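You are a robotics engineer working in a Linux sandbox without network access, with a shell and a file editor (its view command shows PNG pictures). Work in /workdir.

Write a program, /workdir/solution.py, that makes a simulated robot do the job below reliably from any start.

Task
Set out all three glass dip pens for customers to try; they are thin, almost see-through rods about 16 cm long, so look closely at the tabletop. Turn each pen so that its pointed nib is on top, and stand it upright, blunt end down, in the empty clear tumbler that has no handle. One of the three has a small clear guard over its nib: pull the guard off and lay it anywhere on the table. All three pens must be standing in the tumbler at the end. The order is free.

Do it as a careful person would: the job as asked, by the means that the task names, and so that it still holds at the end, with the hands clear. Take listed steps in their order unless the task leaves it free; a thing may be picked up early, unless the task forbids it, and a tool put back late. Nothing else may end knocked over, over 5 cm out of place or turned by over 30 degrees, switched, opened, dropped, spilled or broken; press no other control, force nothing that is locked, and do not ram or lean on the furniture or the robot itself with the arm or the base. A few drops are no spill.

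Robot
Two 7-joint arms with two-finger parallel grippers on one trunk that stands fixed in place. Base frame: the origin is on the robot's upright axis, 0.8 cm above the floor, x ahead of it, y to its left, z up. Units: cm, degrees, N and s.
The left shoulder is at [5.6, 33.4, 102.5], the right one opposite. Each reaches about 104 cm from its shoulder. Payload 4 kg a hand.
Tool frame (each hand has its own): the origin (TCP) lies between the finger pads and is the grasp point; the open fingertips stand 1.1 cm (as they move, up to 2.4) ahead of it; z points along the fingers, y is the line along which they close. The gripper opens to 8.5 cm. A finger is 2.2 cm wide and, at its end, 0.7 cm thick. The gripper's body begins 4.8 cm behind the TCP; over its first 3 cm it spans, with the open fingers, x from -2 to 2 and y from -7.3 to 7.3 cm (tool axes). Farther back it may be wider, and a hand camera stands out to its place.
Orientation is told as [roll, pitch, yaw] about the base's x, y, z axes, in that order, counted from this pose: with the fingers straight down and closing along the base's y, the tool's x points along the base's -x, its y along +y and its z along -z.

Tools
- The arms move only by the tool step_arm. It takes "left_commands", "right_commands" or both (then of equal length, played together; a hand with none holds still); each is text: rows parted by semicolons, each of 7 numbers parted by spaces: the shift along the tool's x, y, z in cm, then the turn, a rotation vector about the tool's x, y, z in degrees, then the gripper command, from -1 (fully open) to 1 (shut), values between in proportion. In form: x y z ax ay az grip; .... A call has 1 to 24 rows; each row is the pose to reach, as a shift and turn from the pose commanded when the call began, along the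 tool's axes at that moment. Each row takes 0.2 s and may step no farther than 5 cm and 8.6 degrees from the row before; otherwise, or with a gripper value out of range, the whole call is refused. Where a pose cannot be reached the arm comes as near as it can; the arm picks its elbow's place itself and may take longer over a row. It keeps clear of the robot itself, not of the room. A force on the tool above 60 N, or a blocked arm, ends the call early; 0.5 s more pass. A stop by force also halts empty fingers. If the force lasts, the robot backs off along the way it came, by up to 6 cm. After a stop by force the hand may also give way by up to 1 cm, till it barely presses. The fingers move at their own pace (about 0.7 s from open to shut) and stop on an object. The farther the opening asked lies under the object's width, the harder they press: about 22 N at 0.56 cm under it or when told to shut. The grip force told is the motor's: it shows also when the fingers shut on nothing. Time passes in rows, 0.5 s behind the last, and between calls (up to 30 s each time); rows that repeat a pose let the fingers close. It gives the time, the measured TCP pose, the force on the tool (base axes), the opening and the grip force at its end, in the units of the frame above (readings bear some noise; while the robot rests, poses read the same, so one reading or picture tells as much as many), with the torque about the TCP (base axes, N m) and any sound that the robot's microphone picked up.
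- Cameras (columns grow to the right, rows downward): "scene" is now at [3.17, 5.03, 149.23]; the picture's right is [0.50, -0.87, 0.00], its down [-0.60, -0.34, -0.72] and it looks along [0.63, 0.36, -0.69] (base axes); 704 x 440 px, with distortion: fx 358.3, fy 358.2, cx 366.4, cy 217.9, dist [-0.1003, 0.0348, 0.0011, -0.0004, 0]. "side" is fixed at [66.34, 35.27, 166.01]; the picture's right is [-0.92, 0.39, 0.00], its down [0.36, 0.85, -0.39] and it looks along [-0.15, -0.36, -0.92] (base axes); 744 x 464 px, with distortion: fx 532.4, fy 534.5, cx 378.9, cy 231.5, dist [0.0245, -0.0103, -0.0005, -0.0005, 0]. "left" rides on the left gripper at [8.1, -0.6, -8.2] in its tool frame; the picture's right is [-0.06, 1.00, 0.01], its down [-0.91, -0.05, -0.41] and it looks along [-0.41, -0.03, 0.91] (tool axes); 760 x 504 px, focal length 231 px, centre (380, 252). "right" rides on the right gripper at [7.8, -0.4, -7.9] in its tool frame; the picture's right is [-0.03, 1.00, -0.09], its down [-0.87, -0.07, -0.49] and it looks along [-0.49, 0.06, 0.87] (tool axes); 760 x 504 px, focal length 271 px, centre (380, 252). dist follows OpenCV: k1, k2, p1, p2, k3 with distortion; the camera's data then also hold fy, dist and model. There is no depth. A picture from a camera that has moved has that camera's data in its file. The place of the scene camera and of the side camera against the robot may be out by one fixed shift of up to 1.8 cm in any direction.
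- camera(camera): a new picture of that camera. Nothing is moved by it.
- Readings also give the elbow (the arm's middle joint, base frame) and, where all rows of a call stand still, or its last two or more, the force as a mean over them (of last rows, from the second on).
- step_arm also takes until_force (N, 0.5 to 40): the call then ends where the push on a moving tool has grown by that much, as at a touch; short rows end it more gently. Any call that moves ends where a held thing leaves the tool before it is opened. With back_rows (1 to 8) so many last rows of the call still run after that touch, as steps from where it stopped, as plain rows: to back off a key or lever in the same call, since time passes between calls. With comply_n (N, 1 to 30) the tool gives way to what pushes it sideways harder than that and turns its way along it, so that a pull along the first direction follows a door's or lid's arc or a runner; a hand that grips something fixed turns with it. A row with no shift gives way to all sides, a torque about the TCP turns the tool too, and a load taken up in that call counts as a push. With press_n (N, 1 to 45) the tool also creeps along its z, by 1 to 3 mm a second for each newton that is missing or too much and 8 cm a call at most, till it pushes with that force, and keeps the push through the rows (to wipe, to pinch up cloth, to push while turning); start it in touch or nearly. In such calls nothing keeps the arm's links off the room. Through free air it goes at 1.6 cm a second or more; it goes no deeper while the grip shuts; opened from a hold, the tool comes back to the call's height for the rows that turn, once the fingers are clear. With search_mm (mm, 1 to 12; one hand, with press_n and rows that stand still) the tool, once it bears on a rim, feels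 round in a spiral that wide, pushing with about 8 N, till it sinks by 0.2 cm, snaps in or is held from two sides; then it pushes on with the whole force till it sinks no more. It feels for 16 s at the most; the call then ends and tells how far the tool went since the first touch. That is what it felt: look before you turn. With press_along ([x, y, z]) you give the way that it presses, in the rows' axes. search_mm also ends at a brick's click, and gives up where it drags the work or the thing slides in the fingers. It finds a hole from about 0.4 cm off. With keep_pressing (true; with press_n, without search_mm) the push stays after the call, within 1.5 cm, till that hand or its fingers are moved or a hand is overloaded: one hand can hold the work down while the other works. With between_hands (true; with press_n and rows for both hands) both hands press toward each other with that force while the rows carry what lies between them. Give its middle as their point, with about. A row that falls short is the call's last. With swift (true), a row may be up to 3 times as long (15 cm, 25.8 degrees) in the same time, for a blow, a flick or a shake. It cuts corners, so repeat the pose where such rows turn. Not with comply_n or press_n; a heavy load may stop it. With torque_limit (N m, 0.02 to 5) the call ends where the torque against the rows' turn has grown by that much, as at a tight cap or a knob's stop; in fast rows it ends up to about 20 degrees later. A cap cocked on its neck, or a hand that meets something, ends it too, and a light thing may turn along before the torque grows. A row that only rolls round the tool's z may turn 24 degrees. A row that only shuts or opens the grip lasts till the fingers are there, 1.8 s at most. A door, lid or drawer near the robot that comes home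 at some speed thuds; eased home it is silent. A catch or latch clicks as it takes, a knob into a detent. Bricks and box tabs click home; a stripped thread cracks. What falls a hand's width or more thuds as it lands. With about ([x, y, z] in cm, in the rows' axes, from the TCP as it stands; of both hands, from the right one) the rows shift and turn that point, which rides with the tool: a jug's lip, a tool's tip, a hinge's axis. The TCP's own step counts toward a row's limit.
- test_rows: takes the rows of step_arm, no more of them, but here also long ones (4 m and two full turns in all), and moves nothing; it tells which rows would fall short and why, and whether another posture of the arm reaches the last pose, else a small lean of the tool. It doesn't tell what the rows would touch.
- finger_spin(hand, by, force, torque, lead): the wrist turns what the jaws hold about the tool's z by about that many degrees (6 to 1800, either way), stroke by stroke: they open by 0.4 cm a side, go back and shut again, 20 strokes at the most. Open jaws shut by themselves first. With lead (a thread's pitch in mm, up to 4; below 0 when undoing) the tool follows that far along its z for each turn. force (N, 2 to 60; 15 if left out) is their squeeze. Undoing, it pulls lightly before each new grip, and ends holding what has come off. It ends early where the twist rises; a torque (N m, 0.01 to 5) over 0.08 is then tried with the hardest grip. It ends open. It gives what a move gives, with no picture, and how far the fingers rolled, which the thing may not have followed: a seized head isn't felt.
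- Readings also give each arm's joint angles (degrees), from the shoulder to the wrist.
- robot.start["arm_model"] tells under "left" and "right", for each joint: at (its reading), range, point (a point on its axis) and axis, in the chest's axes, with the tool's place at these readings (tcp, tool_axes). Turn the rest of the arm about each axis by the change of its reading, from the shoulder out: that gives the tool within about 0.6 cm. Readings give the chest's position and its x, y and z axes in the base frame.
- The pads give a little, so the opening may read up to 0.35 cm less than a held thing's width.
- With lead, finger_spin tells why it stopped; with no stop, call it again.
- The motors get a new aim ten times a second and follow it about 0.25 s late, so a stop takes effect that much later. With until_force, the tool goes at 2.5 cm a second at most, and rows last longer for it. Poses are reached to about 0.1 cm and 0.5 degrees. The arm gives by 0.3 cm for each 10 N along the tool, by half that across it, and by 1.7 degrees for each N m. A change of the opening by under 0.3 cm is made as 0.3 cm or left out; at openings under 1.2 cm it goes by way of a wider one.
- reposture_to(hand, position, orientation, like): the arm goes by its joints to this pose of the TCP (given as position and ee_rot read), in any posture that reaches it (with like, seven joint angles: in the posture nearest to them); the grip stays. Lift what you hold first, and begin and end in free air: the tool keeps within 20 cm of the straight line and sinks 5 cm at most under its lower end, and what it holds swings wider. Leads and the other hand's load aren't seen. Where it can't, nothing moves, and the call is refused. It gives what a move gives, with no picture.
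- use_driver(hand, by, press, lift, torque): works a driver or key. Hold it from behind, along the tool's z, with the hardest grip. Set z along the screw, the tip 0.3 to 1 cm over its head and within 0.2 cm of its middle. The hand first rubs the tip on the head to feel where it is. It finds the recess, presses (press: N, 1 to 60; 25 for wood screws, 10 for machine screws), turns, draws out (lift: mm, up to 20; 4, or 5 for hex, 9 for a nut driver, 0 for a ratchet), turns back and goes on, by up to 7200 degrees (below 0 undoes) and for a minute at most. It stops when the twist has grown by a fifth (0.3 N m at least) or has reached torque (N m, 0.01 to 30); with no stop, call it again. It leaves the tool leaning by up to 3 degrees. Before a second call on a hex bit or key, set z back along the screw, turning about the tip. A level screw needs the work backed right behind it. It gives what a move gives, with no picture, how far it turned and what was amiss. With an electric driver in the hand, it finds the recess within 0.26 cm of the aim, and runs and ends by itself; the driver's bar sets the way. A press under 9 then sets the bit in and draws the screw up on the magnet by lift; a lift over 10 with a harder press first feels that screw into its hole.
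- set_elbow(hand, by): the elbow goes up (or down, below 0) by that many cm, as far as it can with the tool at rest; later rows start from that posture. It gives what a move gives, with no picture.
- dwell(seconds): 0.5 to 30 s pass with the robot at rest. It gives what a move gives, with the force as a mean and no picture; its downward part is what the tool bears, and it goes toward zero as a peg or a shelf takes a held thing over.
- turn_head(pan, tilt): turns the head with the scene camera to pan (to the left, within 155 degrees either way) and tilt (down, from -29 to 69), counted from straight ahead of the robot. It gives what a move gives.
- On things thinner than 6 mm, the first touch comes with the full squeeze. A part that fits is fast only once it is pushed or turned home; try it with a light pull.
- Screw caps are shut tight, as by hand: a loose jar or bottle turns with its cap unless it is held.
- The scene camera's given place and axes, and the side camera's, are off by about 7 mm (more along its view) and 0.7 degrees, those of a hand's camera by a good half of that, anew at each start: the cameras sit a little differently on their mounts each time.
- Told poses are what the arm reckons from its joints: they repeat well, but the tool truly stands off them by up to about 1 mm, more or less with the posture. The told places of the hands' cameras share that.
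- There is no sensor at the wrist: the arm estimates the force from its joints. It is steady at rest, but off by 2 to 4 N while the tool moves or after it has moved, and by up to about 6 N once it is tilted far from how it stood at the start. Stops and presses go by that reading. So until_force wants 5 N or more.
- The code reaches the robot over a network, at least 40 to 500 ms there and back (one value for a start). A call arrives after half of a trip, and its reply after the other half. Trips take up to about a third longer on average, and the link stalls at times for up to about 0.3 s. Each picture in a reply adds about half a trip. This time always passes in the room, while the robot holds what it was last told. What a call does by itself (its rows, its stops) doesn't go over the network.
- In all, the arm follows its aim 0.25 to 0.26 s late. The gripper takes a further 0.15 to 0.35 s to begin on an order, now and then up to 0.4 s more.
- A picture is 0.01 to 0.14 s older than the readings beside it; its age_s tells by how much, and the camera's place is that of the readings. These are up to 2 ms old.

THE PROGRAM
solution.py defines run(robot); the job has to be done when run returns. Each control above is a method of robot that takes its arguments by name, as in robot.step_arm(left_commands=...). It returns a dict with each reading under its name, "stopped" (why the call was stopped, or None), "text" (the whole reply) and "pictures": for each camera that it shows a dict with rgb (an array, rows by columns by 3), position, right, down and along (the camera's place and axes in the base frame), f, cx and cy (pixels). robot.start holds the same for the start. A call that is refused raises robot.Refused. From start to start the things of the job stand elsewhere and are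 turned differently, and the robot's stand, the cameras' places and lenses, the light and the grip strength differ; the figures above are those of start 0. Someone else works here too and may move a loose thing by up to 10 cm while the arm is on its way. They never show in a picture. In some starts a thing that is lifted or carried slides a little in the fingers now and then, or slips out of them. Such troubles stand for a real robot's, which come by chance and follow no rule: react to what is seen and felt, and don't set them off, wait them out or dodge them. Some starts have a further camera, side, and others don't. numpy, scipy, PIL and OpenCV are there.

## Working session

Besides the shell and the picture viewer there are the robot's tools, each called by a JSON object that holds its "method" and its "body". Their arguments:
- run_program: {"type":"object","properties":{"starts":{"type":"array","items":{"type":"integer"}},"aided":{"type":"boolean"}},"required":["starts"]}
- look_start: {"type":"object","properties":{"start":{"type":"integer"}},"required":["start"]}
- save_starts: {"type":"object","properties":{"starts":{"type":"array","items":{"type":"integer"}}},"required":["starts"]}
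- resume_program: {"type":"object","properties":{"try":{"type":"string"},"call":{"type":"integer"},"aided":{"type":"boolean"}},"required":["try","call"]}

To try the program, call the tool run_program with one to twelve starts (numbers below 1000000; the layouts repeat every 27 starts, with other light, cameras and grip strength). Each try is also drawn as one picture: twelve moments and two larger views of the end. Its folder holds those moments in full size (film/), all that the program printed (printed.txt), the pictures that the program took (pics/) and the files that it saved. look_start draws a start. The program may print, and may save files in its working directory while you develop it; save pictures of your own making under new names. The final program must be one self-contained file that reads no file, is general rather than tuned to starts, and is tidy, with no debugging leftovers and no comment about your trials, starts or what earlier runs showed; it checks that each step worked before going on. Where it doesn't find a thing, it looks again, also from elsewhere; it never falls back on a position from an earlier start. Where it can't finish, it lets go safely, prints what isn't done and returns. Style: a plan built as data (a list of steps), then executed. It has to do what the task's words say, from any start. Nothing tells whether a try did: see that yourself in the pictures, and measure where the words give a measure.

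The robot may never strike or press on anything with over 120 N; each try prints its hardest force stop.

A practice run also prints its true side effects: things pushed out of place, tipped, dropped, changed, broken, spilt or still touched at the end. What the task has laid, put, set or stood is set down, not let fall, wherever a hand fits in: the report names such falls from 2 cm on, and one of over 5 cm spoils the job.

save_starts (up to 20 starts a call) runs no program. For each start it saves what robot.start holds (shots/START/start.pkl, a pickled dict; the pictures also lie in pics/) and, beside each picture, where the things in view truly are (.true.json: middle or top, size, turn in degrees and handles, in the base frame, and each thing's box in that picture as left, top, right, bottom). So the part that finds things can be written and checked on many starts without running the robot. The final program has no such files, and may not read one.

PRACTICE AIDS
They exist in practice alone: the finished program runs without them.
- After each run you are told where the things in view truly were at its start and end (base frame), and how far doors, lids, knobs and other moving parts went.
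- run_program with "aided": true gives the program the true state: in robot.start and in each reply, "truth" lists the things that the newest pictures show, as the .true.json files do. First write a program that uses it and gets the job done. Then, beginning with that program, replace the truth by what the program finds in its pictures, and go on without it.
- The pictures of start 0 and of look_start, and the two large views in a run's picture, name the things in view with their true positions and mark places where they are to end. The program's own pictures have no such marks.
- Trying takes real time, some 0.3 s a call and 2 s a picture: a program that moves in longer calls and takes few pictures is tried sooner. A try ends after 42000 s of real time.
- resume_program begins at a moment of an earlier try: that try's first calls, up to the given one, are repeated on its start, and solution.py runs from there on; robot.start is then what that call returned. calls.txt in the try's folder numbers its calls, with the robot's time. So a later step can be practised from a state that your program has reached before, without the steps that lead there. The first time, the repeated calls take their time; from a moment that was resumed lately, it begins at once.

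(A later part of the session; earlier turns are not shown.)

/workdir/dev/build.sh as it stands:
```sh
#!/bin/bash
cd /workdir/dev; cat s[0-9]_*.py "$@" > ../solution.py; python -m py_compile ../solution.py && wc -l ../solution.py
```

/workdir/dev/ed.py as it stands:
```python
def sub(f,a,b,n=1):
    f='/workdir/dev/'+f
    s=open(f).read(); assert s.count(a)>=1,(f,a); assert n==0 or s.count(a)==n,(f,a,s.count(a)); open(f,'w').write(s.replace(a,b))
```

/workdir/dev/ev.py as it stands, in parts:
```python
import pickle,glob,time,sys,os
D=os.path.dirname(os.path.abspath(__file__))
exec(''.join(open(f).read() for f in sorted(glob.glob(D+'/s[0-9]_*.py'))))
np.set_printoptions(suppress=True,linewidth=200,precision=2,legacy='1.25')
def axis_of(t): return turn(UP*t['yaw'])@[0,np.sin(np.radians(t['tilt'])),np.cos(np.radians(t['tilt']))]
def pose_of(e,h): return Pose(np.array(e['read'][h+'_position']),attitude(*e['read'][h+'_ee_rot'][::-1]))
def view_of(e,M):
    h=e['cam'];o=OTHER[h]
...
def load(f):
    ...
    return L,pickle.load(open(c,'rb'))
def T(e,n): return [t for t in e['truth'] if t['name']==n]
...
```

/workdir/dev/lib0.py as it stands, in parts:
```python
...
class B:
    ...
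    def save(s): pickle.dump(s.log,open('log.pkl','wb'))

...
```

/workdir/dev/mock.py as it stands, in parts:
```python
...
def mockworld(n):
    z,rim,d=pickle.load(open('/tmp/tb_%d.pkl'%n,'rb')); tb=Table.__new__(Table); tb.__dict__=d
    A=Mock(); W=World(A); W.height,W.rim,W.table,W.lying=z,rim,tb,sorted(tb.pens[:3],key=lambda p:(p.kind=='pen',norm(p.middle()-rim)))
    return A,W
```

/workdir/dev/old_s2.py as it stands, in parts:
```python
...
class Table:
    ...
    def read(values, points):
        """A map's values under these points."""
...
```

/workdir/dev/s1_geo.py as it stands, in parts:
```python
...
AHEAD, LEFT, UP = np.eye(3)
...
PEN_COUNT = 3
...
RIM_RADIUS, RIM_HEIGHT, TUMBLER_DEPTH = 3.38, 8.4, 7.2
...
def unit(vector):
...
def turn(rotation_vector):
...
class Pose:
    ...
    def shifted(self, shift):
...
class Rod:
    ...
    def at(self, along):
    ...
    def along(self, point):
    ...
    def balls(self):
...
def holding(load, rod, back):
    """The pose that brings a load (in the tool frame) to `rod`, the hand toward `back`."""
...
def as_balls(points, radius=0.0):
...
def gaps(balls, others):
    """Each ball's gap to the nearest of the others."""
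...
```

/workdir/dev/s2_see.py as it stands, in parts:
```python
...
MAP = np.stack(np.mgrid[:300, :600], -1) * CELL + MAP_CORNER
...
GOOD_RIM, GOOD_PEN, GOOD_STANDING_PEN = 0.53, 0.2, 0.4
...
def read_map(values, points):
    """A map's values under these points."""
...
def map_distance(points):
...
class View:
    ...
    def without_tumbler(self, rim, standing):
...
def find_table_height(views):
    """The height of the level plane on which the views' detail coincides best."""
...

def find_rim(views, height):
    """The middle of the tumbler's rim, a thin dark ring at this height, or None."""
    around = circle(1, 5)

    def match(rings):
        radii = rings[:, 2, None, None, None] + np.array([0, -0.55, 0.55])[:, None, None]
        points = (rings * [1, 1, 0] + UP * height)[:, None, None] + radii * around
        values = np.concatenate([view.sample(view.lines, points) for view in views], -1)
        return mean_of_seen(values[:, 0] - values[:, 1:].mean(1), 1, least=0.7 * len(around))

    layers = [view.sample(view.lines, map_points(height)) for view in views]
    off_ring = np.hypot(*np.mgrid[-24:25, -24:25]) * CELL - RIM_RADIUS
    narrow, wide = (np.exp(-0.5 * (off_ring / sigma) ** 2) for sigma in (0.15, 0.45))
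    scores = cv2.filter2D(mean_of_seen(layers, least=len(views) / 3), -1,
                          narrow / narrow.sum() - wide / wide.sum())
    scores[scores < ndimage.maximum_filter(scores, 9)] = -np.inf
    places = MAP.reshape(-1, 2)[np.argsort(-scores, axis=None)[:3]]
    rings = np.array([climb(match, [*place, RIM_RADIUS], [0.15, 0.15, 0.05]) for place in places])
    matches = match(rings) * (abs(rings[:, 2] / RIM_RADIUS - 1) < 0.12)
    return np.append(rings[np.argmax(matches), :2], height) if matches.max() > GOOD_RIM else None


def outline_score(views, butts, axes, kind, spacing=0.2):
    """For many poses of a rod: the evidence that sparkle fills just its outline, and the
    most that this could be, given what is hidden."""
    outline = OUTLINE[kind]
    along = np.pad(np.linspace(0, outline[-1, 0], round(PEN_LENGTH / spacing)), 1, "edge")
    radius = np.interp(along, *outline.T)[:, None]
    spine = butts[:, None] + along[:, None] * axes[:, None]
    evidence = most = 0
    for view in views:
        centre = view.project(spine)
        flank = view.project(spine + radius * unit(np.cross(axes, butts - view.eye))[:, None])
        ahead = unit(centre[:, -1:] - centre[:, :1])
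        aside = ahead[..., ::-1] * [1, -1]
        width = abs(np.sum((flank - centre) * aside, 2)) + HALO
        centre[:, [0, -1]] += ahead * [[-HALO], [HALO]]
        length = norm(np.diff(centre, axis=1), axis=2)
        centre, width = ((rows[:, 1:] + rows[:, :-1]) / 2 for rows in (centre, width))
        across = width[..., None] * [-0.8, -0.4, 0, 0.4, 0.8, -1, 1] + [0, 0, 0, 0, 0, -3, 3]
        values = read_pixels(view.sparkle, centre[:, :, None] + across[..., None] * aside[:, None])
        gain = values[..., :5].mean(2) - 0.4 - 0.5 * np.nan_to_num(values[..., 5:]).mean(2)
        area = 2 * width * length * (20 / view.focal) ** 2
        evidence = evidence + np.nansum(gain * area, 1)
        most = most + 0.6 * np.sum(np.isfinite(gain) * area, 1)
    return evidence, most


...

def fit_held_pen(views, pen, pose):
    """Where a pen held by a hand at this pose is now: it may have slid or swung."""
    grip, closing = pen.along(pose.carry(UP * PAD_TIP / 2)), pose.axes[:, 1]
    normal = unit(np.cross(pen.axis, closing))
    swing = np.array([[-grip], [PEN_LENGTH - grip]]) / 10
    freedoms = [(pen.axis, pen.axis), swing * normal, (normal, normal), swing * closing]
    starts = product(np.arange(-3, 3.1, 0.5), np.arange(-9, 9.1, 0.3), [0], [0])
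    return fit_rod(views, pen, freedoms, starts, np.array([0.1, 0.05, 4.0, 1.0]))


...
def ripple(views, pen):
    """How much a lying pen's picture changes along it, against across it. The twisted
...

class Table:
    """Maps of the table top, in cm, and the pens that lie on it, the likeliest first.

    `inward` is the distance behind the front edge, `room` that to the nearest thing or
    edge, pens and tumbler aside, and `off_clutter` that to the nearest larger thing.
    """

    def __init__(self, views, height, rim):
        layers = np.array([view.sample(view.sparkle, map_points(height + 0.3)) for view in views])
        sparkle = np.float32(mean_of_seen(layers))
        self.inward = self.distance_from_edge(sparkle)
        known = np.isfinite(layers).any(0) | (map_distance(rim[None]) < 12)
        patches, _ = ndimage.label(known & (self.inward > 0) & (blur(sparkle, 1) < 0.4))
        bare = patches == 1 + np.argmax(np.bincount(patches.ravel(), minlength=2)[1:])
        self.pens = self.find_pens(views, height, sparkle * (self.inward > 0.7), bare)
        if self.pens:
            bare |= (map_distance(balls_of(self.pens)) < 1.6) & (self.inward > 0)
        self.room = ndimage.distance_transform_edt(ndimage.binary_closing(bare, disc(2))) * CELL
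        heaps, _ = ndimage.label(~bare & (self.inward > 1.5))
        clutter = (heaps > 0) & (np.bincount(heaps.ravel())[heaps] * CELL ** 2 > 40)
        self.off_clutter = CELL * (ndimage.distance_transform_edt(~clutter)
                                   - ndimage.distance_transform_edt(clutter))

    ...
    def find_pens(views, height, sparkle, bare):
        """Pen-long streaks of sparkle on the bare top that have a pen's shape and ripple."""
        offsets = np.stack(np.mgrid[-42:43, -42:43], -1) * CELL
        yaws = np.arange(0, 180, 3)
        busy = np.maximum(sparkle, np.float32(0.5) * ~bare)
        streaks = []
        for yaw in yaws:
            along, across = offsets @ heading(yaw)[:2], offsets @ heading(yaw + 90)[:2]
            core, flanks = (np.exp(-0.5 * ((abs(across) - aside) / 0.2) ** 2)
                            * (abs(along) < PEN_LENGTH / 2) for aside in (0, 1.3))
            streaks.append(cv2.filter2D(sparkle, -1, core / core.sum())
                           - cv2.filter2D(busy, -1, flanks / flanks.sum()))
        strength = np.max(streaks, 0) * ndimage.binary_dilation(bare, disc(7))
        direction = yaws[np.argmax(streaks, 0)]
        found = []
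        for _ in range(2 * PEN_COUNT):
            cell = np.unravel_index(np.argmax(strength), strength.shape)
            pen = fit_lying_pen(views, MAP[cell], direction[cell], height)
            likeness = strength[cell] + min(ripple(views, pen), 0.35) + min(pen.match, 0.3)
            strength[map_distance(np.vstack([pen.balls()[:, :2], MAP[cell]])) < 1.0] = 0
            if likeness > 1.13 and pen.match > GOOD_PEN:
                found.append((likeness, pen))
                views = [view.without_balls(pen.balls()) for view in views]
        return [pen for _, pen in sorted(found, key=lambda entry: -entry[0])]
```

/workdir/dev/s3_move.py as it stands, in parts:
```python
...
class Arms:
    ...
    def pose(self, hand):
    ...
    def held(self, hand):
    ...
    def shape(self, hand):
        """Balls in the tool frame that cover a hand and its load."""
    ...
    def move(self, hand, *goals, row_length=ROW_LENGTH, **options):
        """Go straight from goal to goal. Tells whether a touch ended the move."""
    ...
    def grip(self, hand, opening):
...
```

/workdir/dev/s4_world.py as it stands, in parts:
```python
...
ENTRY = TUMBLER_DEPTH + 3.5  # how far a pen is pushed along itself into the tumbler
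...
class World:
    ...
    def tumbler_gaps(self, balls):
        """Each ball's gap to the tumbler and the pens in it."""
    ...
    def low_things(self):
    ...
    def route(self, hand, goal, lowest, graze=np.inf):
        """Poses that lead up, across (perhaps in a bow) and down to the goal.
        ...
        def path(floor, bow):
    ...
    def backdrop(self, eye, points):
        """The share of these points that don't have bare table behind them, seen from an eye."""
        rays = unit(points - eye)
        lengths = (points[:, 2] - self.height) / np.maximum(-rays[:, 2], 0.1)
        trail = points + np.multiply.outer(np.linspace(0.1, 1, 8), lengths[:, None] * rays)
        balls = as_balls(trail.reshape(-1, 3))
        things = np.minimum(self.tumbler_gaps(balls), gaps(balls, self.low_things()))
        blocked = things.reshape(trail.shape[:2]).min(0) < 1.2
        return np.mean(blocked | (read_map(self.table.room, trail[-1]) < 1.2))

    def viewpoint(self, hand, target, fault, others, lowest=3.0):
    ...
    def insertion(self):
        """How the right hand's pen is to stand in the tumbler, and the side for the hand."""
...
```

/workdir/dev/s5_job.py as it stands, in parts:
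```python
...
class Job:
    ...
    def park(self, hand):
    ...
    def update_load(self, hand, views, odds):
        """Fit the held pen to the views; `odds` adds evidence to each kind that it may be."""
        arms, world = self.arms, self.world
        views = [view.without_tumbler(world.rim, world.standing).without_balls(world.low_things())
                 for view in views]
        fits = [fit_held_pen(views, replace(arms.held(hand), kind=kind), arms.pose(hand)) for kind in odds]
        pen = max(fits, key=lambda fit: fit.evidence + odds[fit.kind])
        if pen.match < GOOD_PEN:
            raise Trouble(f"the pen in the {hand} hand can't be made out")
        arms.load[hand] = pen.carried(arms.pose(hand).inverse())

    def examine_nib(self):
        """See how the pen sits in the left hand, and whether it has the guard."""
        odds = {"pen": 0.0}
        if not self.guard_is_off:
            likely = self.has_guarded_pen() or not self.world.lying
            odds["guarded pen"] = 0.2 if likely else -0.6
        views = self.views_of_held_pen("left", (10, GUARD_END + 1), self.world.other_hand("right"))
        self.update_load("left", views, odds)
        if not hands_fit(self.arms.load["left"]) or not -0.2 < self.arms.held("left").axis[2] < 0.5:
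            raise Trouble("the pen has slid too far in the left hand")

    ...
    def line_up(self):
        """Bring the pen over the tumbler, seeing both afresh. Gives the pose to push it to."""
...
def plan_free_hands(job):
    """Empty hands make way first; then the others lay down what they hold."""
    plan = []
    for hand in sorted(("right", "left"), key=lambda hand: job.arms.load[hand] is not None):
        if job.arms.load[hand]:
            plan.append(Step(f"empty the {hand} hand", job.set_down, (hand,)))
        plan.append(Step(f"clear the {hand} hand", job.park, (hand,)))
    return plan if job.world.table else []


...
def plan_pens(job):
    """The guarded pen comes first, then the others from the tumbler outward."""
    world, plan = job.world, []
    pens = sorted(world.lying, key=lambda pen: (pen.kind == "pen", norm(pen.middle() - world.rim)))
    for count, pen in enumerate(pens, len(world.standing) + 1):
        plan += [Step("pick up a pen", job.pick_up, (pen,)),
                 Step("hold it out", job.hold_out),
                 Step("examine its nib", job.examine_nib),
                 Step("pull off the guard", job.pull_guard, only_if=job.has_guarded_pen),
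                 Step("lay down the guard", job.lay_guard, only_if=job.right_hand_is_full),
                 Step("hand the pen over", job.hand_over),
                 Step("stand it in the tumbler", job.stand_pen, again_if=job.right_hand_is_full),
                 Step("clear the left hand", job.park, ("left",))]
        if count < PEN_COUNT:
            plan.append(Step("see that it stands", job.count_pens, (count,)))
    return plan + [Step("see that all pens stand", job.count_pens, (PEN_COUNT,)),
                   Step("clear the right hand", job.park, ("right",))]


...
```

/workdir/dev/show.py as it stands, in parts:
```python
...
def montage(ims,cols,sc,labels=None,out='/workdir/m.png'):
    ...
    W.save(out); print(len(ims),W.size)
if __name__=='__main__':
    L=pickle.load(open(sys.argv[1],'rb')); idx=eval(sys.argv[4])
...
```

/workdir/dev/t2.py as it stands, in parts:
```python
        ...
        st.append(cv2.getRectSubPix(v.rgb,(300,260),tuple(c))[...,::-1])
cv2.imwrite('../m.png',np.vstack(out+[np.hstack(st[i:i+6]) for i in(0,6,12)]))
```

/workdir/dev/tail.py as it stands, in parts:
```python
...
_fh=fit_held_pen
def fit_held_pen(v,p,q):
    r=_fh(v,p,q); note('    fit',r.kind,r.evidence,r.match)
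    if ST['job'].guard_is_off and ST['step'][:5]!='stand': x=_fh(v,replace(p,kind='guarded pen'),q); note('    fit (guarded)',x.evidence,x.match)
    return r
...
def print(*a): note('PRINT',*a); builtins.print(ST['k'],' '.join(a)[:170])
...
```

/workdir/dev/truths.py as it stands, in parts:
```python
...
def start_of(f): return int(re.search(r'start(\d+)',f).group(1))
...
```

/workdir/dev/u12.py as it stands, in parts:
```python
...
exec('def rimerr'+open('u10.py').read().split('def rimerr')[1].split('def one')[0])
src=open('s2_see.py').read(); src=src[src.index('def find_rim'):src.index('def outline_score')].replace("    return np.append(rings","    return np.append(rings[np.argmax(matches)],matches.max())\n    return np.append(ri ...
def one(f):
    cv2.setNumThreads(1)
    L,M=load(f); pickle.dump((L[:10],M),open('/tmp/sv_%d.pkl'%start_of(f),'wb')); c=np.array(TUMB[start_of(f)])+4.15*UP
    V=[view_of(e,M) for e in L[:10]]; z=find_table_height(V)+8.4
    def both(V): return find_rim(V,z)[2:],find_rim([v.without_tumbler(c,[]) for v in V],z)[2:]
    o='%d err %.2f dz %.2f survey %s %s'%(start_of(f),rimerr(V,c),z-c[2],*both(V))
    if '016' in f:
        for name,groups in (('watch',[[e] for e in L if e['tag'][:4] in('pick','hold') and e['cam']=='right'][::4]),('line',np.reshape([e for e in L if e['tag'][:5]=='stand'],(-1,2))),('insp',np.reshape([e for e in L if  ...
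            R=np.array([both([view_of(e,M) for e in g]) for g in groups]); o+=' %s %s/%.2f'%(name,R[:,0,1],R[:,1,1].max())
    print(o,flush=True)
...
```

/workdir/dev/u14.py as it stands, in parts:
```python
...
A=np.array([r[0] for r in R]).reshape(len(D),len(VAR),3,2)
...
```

View /workdir/m.png

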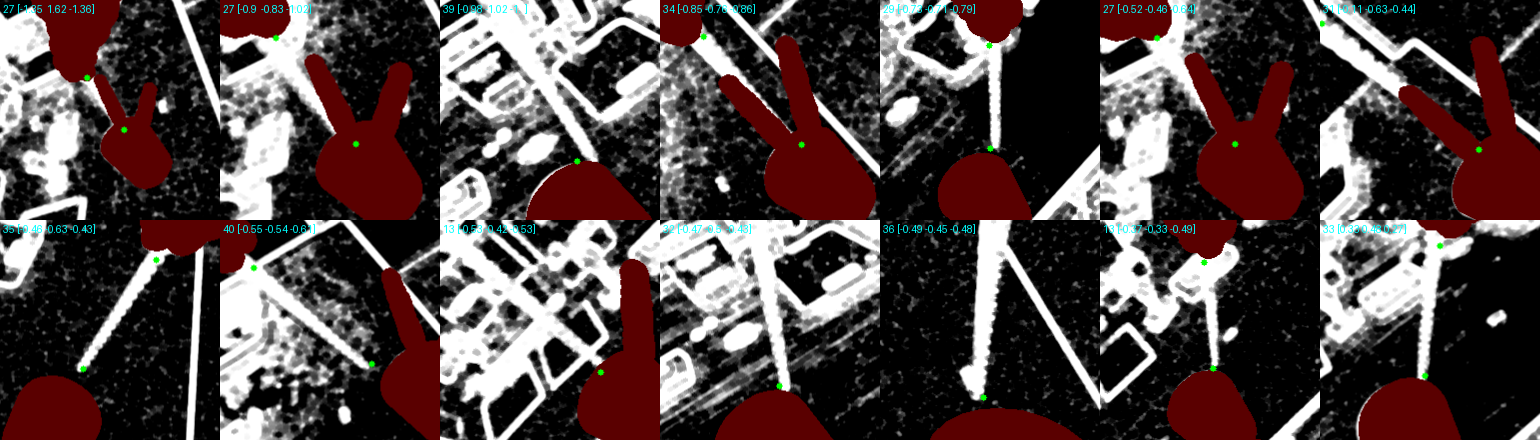

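```bash
cd /workdir/dev && cat >> truths.py <<'EOF'
try: PENS=pickle.load(open('/tmp/pens.pkl','rb'))
except Exception:
    PENS={0:[[64.9,19.5],[60.9,19.1],[68.9,19.9]]}
    for f in sorted(glob.glob('/workdir/runs/01[13]_*/log.pkl')):
        L=pickle.load(open(f,'rb')); PENS[start_of(f)]=sorted({tuple(t['centre'][:2]) for e in L[:10] for t in e['truth'] or [] if t['name']=='glass pen'})
    pickle.dump(PENS,open('/tmp/pens.pkl','wb'))
EOF
cat > u15.py <<'EOF'
import ev
from ev import *
from truths import *
from multiprocessing import Pool
from show import montage
src=open('s2_see.py').read(); src=src[src.index('class Table'):].replace("            if likeness >","            INFO.append((likeness,pen,ripple(views,pen)))\n            if likeness >").replace("        self.inward = ","        self.sp=sparkle\n        self.inward = "); ev.INFO=[]; exec(src,ev.__dict__)
src=open('s2_see.py').read(); src=src[src.index('def find_rim'):src.index('def outline_score')].replace("    return np.append(rings","    RM[0]=matches.max()\n    return np.append(rings"); RM=[0]; exec(src)
def survey(f):
    c='/tmp/sv_%d.pkl'%start_of(f)
    if not os.path.exists(c):
        L,M=load(f); pickle.dump((L[:10],M),open(c,'wb'))
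    E,M=pickle.load(open(c,'rb')); return [view_of(e,M) for e in E]
def one(f):
    cv2.setNumThreads(1); ev.INFO.clear(); V=survey(f)
    z=find_table_height(V); rim=find_rim(V,z+8.4); tb=ev.Table([v.without_tumbler(rim,[]) for v in V],z,rim)
    TP=np.array(PENS[start_of(f)%27])
    o=['%s%.2f/%.2f/%.2f'%('T' if cdist([p.at(7.9)[:2]],TP).min()<2 and p.axis[1]<0 else 'f',l-min(r,.35)-min(p.match,.3),r,p.match) for l,p,r in ev.INFO]
    print(start_of(f),'rim %.2f'%RM[0],len(tb.pens),' '.join(o).replace('0.','.'),flush=True)
    pickle.dump((z,rim,tb.__dict__),open('/tmp/tb_%d.pkl'%start_of(f),'wb'))
    return np.dstack([tb.sp*255,tb.sp*255,np.maximum(tb.sp*255,(tb.room>0)*100)])[::-1,::-1]
if __name__=='__main__':
  with Pool(2) as p: montage(p.map(one,sorted(sum((glob.glob('../runs/%s/log.pkl'%g) for g in sys.argv[1:]),[]))),3,.85)
EOF
python u15.py '017_*' '016_start3[01]' '016_start40' '016_start29'
```

```text
31 rim 0.88 3 T.82/.39/.64 T.74/.52/.47 T.70/.51/.52 f.63/.13/.53 f.62/.13/.47 f.61/.16/.45
29 rim 0.88 3 T.88/.42/.79 T.87/.39/.84 T.84/.33/.80 f.60/.12/.53 f.57/.13/.51 f.55/.16/.46
40 rim 0.85 3 T.86/.65/.68 T.86/.65/.67 T.84/.57/.67 f.59/.10/.34 f.58/.11/.42 f.56/.13/.40
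30 rim 0.81 3 T.73/.28/.57 T.71/.34/.42 T.70/.36/.49 f.65/.13/.49 f.58/.13/.53 f.56/.14/.41
27 rim 0.87 2 T.58/.56/.34 f.58/.09/.53 T.58/.58/.28 f.57/.12/.47 T.56/.65/.20 f.55/.13/.40
34 rim 0.84 3 T.82/.64/.61 T.82/.63/.62 T.80/.51/.63 f.59/.12/.44 f.56/.13/.42 f.54/.14/.33
33 rim 0.82 3 T.83/.35/.71 T.82/.38/.65 T.78/.31/.65 f.61/.11/.50 f.58/.11/.42 f.55/.13/.40
35 rim 0.88 3 T.79/.51/.63 T.79/.54/.57 T.76/.43/.61 f.58/.10/.46 f.57/.13/.43 f.56/.16/.43
36 rim 0.84 3 T.76/.39/.48 T.75/.54/.46 T.75/.45/.52 f.61/.10/.54 f.58/.13/.50 f.58/.14/.35
38 rim 0.90 3 T.81/.67/.58 T.80/.71/.59 T.76/.66/.53 f.59/.18/.49 f.59/.11/.48 f.56/.12/.46
37 rim 0.90 3 T.76/.67/.51 T.74/.57/.51 T.73/.72/.43 f.59/.10/.47 f.58/.10/.47 f.55/.14/.39
39 rim 0.96 3 T.82/.35/.75 T.81/.33/.79 T.75/.30/.73 f.58/.13/.47 f.57/.14/.46 f.52/.15/.35
12 (1530, 1020)
```

View /workdir/m.png

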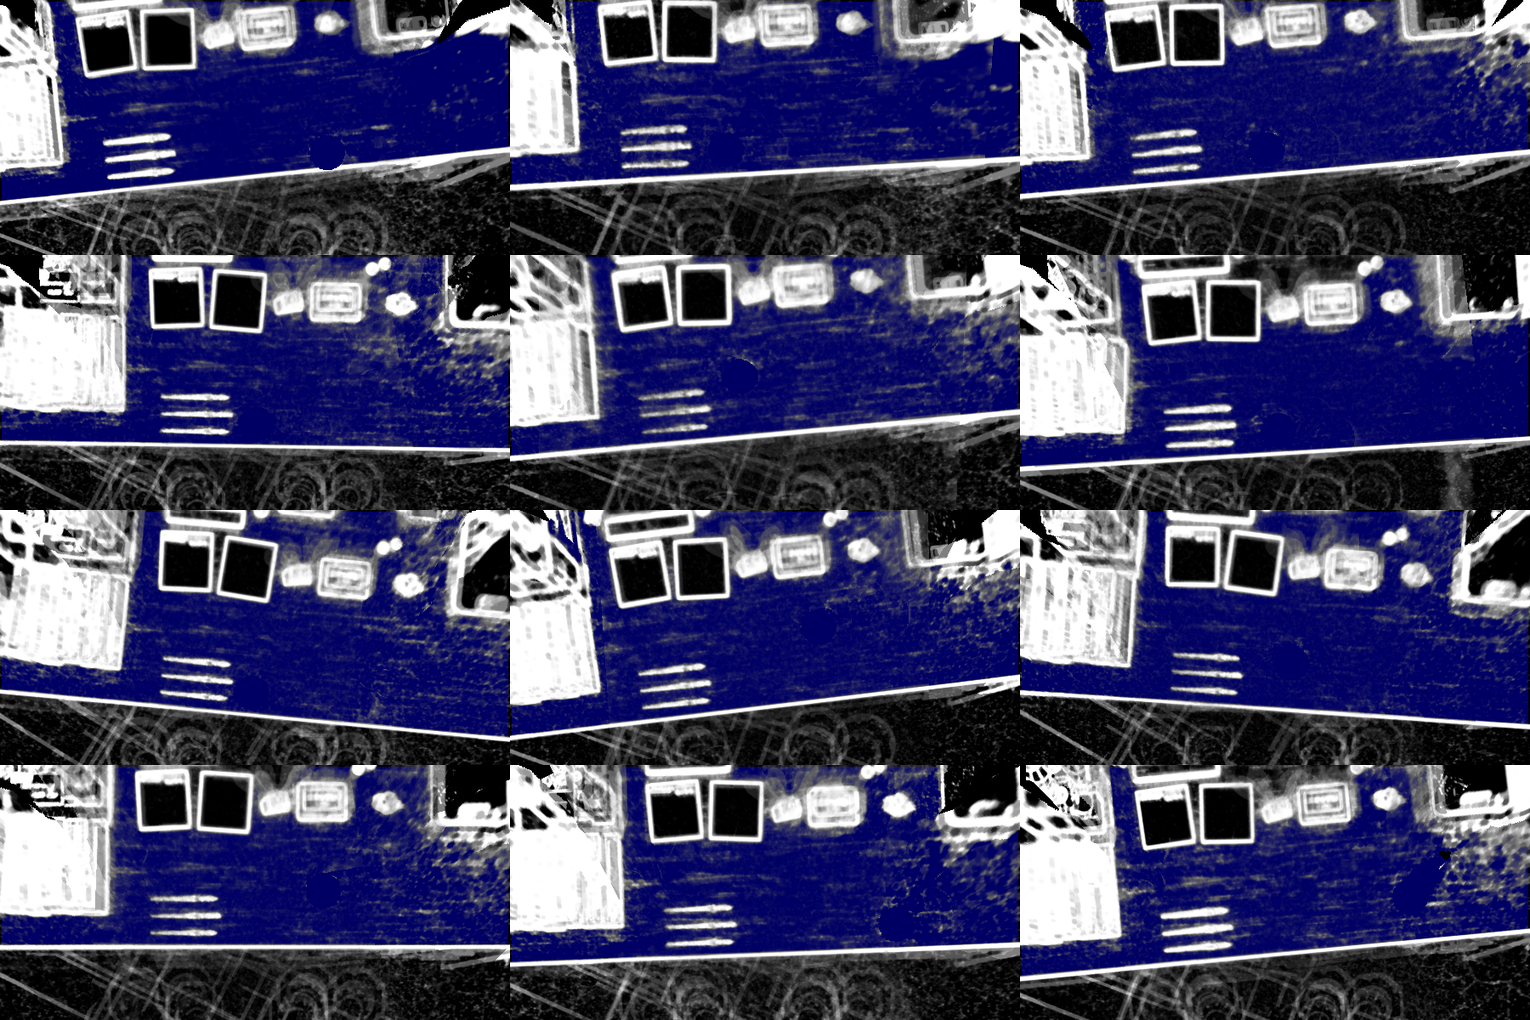

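```bash
cd /workdir/dev && grep -h "close\|fit.*\|held left" ../runs/017_start27/out.txt | cut -c1-100 | head -24; cat > u16.py <<'EOF'
import ev
from ev import *
from truths import *
from multiprocessing import Pool
from u15 import survey
src=open('s2_see.py').read(); src=src[src.index('class Table'):].replace("range(2 * PEN_COUNT)","range(10)").replace("            if likeness >","            d=map_distance(pen.balls()); r=ripple(views,pen); INFO.append((pen,likeness-min(r,.35)-min(pen.match,.3),r,pen.match,bare[(d>1.2)&(d<2)].mean()))\n            if likeness >"); ev.INFO=[]; exec(src,ev.__dict__)
def one(f):
    cv2.setNumThreads(1); ev.INFO.clear(); V=survey(f)
    z=find_table_height(V); rim=find_rim(V,z+8.4); tb=ev.Table([v.without_tumbler(rim,[]) for v in V],z,rim)
    TP=np.array(PENS[start_of(f)%27])
    return [(cdist([p.at(7.9)[:2]],TP).min()<2,*x,start_of(f),p.axis[1]<0) for p,*x in ev.INFO]
with Pool(2) as p: R=np.array(sum(p.map(one,sorted(glob.glob('../runs/01[1367]_*/log.pkl'))),[]))
np.save('/tmp/u16.npy',R)
import matplotlib; matplotlib.use('Agg'); import matplotlib.pyplot as plt
fig,ax=plt.subplots(1,3,figsize=(15,5))
for a,(i,j) in zip(ax,((1,2),(1,4),(2,3))): a.scatter(R[:,i],R[:,j],c=np.where(R[:,0]>0,'g','r'),s=9); a.set_xlabel('- strength ripple match bare'.split()[i]); a.set_ylabel('- strength ripple match bare'.split()[j]); a.grid()
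plt.tight_layout(); plt.savefig('../m.png',dpi=90); print('flips',R[(R[:,0]>0)&(R[:,6]==0)])
EOF
python u16.py 2>&1 | tail -3
```

```text
28 62.2   close pen 0.42 [0.06 0.01 0.  ] 
32 67.0   close pen 0.43 [-0.   -0.12 -0.  ] 
52 107.1     fit pen 13.28 0.55
52 107.1     fit guarded pen 11.97 0.47
52 107.1   held left pen 0.55 dbutt [ 0.06 -0.09 -0.06] dnib [-0.18  0.14  0.39] 
62 135.7     fit pen 8.85 0.64
79 178.2   close pen 0.43 [ 0.09 -0.34 -0.05] 
83 183.1   close pen 0.41 [ 0.   -0.03  0.  ] 
96 205.6     fit pen 11.71 0.54
96 205.6     fit guarded pen 13.22 0.59
96 205.6   held left guarded pen 0.59 dbutt [-1.3  -0.11 -0.43] dnib [-1.32  0.17 -0.39] 
108 232.7     fit pen 13.57 0.64
108 232.7     fit (guarded) 12.34 0.55
108 232.7   held left pen 0.64 dbutt [0.15 0.07 0.01] dnib [ 0.15 -0.07  0.01] 
118 260.0     fit pen 7.65 0.6
167 373.1   close pen 0.33 [-0.01  0.27  0.  ] 
171 379.5   close pen 0.37 [ 0.02 -0.24  0.  ] 
184 401.9     fit pen 13.26 0.61
184 401.9     fit (guarded) 12.25 0.5
184 401.9   held left pen 0.61 dbutt [-0.03 -0.    0.25] dnib [-0.03  0.    0.25] 
195 431.0     fit pen 5.0 0.42
200 441.4     fit pen 8.36 0.55
209 467.6     fit pen 12.81 0.47
214 479.5     fit pen 12.12 0.48
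    import matplotlib; matplotlib.use('Agg'); import matplotlib.pyplot as plt
    ^^^^^^^^^^^^^^^^^
ModuleNotFoundError: No module named 'matplotlib'
```

```bash
cd /workdir/dev && python - <<'EOF'
import numpy as np
np.set_printoptions(suppress=True,linewidth=200,precision=2)
R=np.load('/tmp/u16.npy'); T=R[R[:,0]>0]; F=R[R[:,0]==0]
print(len(T),'flips',(T[:,6]==0).sum())
for i,n in enumerate('strength ripple match bare'.split(),1): print(n,'T',np.sort(T[:,i])[:8],'F',np.sort(F[:,i])[::-1][:8])
for w in ((1,1,0,0),(1,2,0,0),(1,1,0,.5),(1,2,0,.5),(1,2,0,1),(1,1,0,1)):
    f=lambda A:A[:,1]*w[0]+np.minimum(A[:,2],.35)*w[1]+A[:,4]*w[3]
    print(w,np.sort(f(T))[:6],np.sort(f(F))[::-1][:6])
print(F[np.argsort(-f(F))[:8],1:6])
EOF
cd ..; python - <<'EOF'
import glob,re
G=[];U=[]
for f in glob.glob('runs/01[467]_*/out.txt'):
    L=open(f).read().split('\n')
    for i,l in enumerate(L):
        m=re.search(r'fit (guarded pen|\(guarded\)) ([\d.-]+)',l)
        if m:
            p=float(re.search(r'fit pen ([\d.-]+)',L[i-1]).group(1)); d=round(float(m.group(2))-p,2)
            (G if any('pop' in x for x in L[i:i+6]) else U).append(d)
print(sorted(G),sorted(U))
EOF
```

```text
91 flips 0
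strength T [0.37 0.56 0.58 0.58 0.69 0.7  0.7  0.7 ] F [0.65 0.63 0.63 0.62 0.62 0.61 0.61 0.61]
ripple T [0.23 0.25 0.28 0.29 0.3  0.3  0.31 0.33] F [0.42 0.38 0.35 0.3  0.28 0.25 0.23 0.23]
match T [-0.03  0.2   0.28  0.34  0.38  0.42  0.42  0.43] F [0.65 0.55 0.55 0.54 0.54 0.53 0.53 0.53]
bare T [0.84 0.87 0.94 0.96 0.97 0.97 0.99 0.99] F [0.89 0.85 0.66 0.63 0.61 0.61 0.59 0.58]
(1, 1, 0, 0) [0.72 0.91 0.93 0.93 1.02 1.04] [0.88 0.82 0.8  0.79 0.78 0.78]
(1, 2, 0, 0) [1.07 1.26 1.28 1.28 1.3  1.3 ] [1.23 1.14 1.11 1.06 1.02 0.98]
(1, 1, 0, 0.5) [1.14 1.41 1.43 1.43 1.48 1.52] [1.21 1.2  1.11 1.07 1.05 1.04]
(1, 2, 0, 0.5) [1.49 1.76 1.78 1.78 1.8  1.8 ] [1.56 1.46 1.37 1.37 1.29 1.26]
(1, 2, 0, 1) [1.91 2.26 2.27 2.28 2.28 2.3 ] [2.   1.79 1.68 1.61 1.53 1.52]
(1, 1, 0, 1) [1.56 1.91 1.92 1.93 1.93 2.01] [1.65 1.63 1.37 1.33 1.31 1.3 ]
[[ 0.41  0.42 -0.32  0.89  3.  ]
 [ 0.61  0.16  0.3   0.85 16.  ]
 [ 0.56  0.16  0.43  0.66 35.  ]
 [ 0.53  0.38  0.52  0.46 29.  ]
 [ 0.63  0.19  0.33  0.49  1.  ]
 [ 0.65  0.13  0.49  0.53 30.  ]
 [ 0.56  0.14  0.45  0.58  4.  ]
 [ 0.63  0.13  0.53  0.5  31.  ]]
[1.43, 1.49, 1.51, 1.58, 1.62, 1.68, 1.77, 1.8, 1.92, 2.04, 2.16, 2.3, 2.74, 2.74, 2.87, 3.31] [-2.78, -2.43, -2.38, -2.01, -1.87, -1.71, -1.69, -1.61, -1.53, -1.51, -1.5, -1.46, -1.45, -1.44, -1.31, -1.31, -1.23, -1.19, -1.16, -1.14, -1.09, -1.04, -1.01, -0.95, -0.83, -0.66]
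```

```bash
cd /workdir/dev && python - <<'EOF'
from ed import sub
sub('s2_see.py','''            likeness = strength[cell] + min(ripple(views, pen), 0.35) + min(pen.match, 0.3)
            strength[map_distance(np.vstack([pen.balls()[:, :2], MAP[cell]])) < 1.0] = 0
            if likeness > 1.13 and pen.match > GOOD_PEN:
''','''            distance, twist = map_distance(np.vstack([pen.balls()[:, :2], MAP[cell]])), ripple(views, pen)
            likeness = strength[cell] + min(twist, 0.35) + bare[abs(distance - 1.6) < 0.4].mean()
            strength[distance < 1.0] = 0
            if likeness > 1.45 and twist > 0.19 and pen.match > 0.05:
''')
sub('s2_see.py','''"""Pen-long streaks of sparkle on the bare top that have a pen's shape and ripple."""''','''"""Streaks of sparkle with a pen's shape and ripple, and with bare top around them."""''')
sub('s2_see.py','range(2 * PEN_COUNT)','range(3 * PEN_COUNT)')
sub('s2_see.py','''def fit_held_pen(views, pen, pose):
    """Where a pen held by a hand at this pose is now: it may have slid or swung."""''','''def fit_held_pen(views, pen, pose, end_in_sight):
    """Where a pen held by a hand at this pose is now. It may have swung, and it may have
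    slid, which shows only if its free end is in plain sight."""''')
sub('s2_see.py','np.array([0.1, 0.05, 4.0, 1.0])','np.array([0.1 if end_in_sight else 10, 0.05, 4, 1])')
sub('s4_world.py','''        """The share of these points that don't have bare table behind them, seen from an eye."""
        rays = unit(points - eye)
        lengths = (points[:, 2] - self.height) / np.maximum(-rays[:, 2], 0.1)
        trail = points + np.multiply.outer(np.linspace(0.1, 1, 8), lengths[:, None] * rays)
        balls = as_balls(trail.reshape(-1, 3))
        things = np.minimum(self.tumbler_gaps(balls), gaps(balls, self.low_things()))
        blocked = things.reshape(trail.shape[:2]).min(0) < 1.2
        return np.mean(blocked | (read_map(self.table.room, trail[-1]) < 1.2))
''','''        """How badly these points show from an eye: 0 against bare table, 1 against
        anything else, and 3 in line with other glass."""
        rays = unit(points - eye)
        lengths = (eye[2] - self.height) / np.maximum(-rays[:, 2], 0.3)
        trail = eye + np.multiply.outer(np.linspace(0, 1, 24), lengths[:, None] * rays)
        balls = as_balls(trail.reshape(-1, 3))
        things = np.minimum(self.tumbler_gaps(balls), gaps(balls, self.low_things()))
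        blocked = things.reshape(trail.shape[:2]).min(0) < 1.3
        return np.mean(np.where(blocked, 3, read_map(self.table.room, trail[-1]) < 1.2))
''')
sub('s5_job.py','''        fits = [fit_held_pen(views, replace(arms.held(hand), kind=kind), arms.pose(hand)) for kind in odds]
''','''        fits = [fit_held_pen(views, replace(arms.held(hand), kind=kind), arms.pose(hand), hand == "left")
                for kind in odds]
''')
sub('s5_job.py','0.2 if likely else -0.6','0.0 if likely else -0.5')
sub('tail.py','''def fit_held_pen(v,p,q):
    r=_fh(v,p,q)''','''def fit_held_pen(v,p,*q):
    r=_fh(v,p,*q)''')
sub('tail.py',"kind='guarded pen'),q)","kind='guarded pen'),*q)")
EOF
python u7.py "(27,34,30,36)" && ./build.sh tail.py
```

```text
27 rim [73.  4.]
  l s6.5 t28 | [ 66. -10.] h3/3 y-90 p-0 r-0 | az-90 l17 gap9.0 b150 sq0.7 d17
  l s6.5 t28 | [66. 18.] h3/3 y-115 p0 r0 | az165 l13 gap0.7 b150 sq0.7 d17 {}
34 rim [59. -1.]
  l s6.5 t28 | [70.  2.] h3/3 y-90 p-0 r0 | az-90 l24 gap9.0 b90 sq0.8 d24
  l s6.5 t28 | [70.  2.] h3/3 y-90 p-0 r-0 | az-150 l13 gap0.7 b120 sq0.5 d24
  l s6.5 t28 | [70.  2.] h3/3 y-90 p-0 r0 | az135 l6 gap0.7 b120 sq0.4 d24 {}
30 rim [67.  7.]
  l s6.5 t28 | [ 70. -10.] h3/6 y-90 p0 r0 | az-75 l17 gap9.0 b150 sq0.8 d24
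  l s6.5 t28 | [82.  6.] h3/3 y-90 p-0 r-25 | az-135 l13 gap0.7 b150 sq0.8 d24
  l s6.5 t28 | [82.  6.] h3/3 y-90 p0 r-25 | az150 l6 gap0.7 b-90 sq0.7 d24 {}
36 rim [66. -6.]
  l s6.5 t28 | [62. 18.] h3/3 y-90 p18 r0 G[ 62. -18.] | az-75 l17 gap9.0 b120 sq0.6 d24
  l s6.5 t28 | [62. 18.] h3/3 y-90 p18 r0 | az-135 l13 gap0.7 b150 sq0.8 d24
  l s6.5 t28 | [62. 18.] h3/3 y-90 p18 r0 | az150 l6 gap0.7 b120 sq0.7 d32 {}
1381 ../solution.py
```

```bash
cd /workdir/dev && cat > faults.py <<'EOF'


# ---- development only: faults made by the test itself
def drop(job,hand):
    A=job.arms; l=A.load[hand]; A.load[hand]=None; A.grip(hand,1.6); A.robot.dwell(seconds=.5); A.grip(hand,0); A.load[hand]=l
def swing(job,hand,deg,slide):
    l=job.arms.load[hand]; s=l.along(UP*1.2); a=turn(LEFT*deg)@l.axis; job.arms.load[hand]=replace(l,butt=l.at(s)-a*(s+slide),axis=a)
def wrong_tumbler(job,d):
    W=job.world; W.rim=W.rim+d; W.standing=[replace(p,butt=p.butt+d) for p in W.standing]
def wrong_pen(st,d): st.arguments[0].butt=st.arguments[0].butt+d
def drop_high(job):
    job.park('left'); pen,back=job.world.insertion(); r=job.world.route('right',holding(job.arms.load['right'],pen,back).shifted(ENTRY*pen.axis),RIM_HEIGHT+2); job.arms.move('right',*r[:len(r)*2//3]); drop(job,'right')
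def drop_over(job): job.line_up(); drop(job,'right')
CASES={
 (74,-35):[('examine its nib',1,lambda s,j:drop(j,'left')),('stand it',2,lambda s,j:swing(j,'right',10,.8))],
 (66,-19):[('lay down',1,lambda s,j:drop(j,'right')),('examine its nib',2,lambda s,j:swing(j,'left',8,1))],
 (67,7):[('stand it',2,lambda s,j:drop_over(j)),('pick up',1,lambda s,j:wrong_pen(s,[3,5,0]))],
 (67,0):[('stand it',1,lambda s,j:drop_high(j))],
 (62,-32):[('pick up',1,lambda s,j:wrong_tumbler(j,[5,8,0])),('stand it',2,lambda s,j:wrong_tumbler(j,[7,-6,0]))],
 (74,-15):[('stand it',1,lambda s,j:wrong_tumbler(j,[-7,-6,0])),('stand it',3,lambda s,j:drop_high(j))],
}
SEEN={}
def FAULT(st,job):
    if job.world.rim is None: return
    case=ST.setdefault('case',min(CASES,key=lambda c:norm(job.world.rim[:2]-c))); SEEN[st.title]=SEEN.get(st.title,0)+1
    for title,n,f in CASES[case]:
        if st.title.startswith(title) and SEEN[st.title]==n: print('FAULT',title); f(st,job)
EOF
./build.sh tail.py faults.py
```

```text
1408 ../solution.py
```

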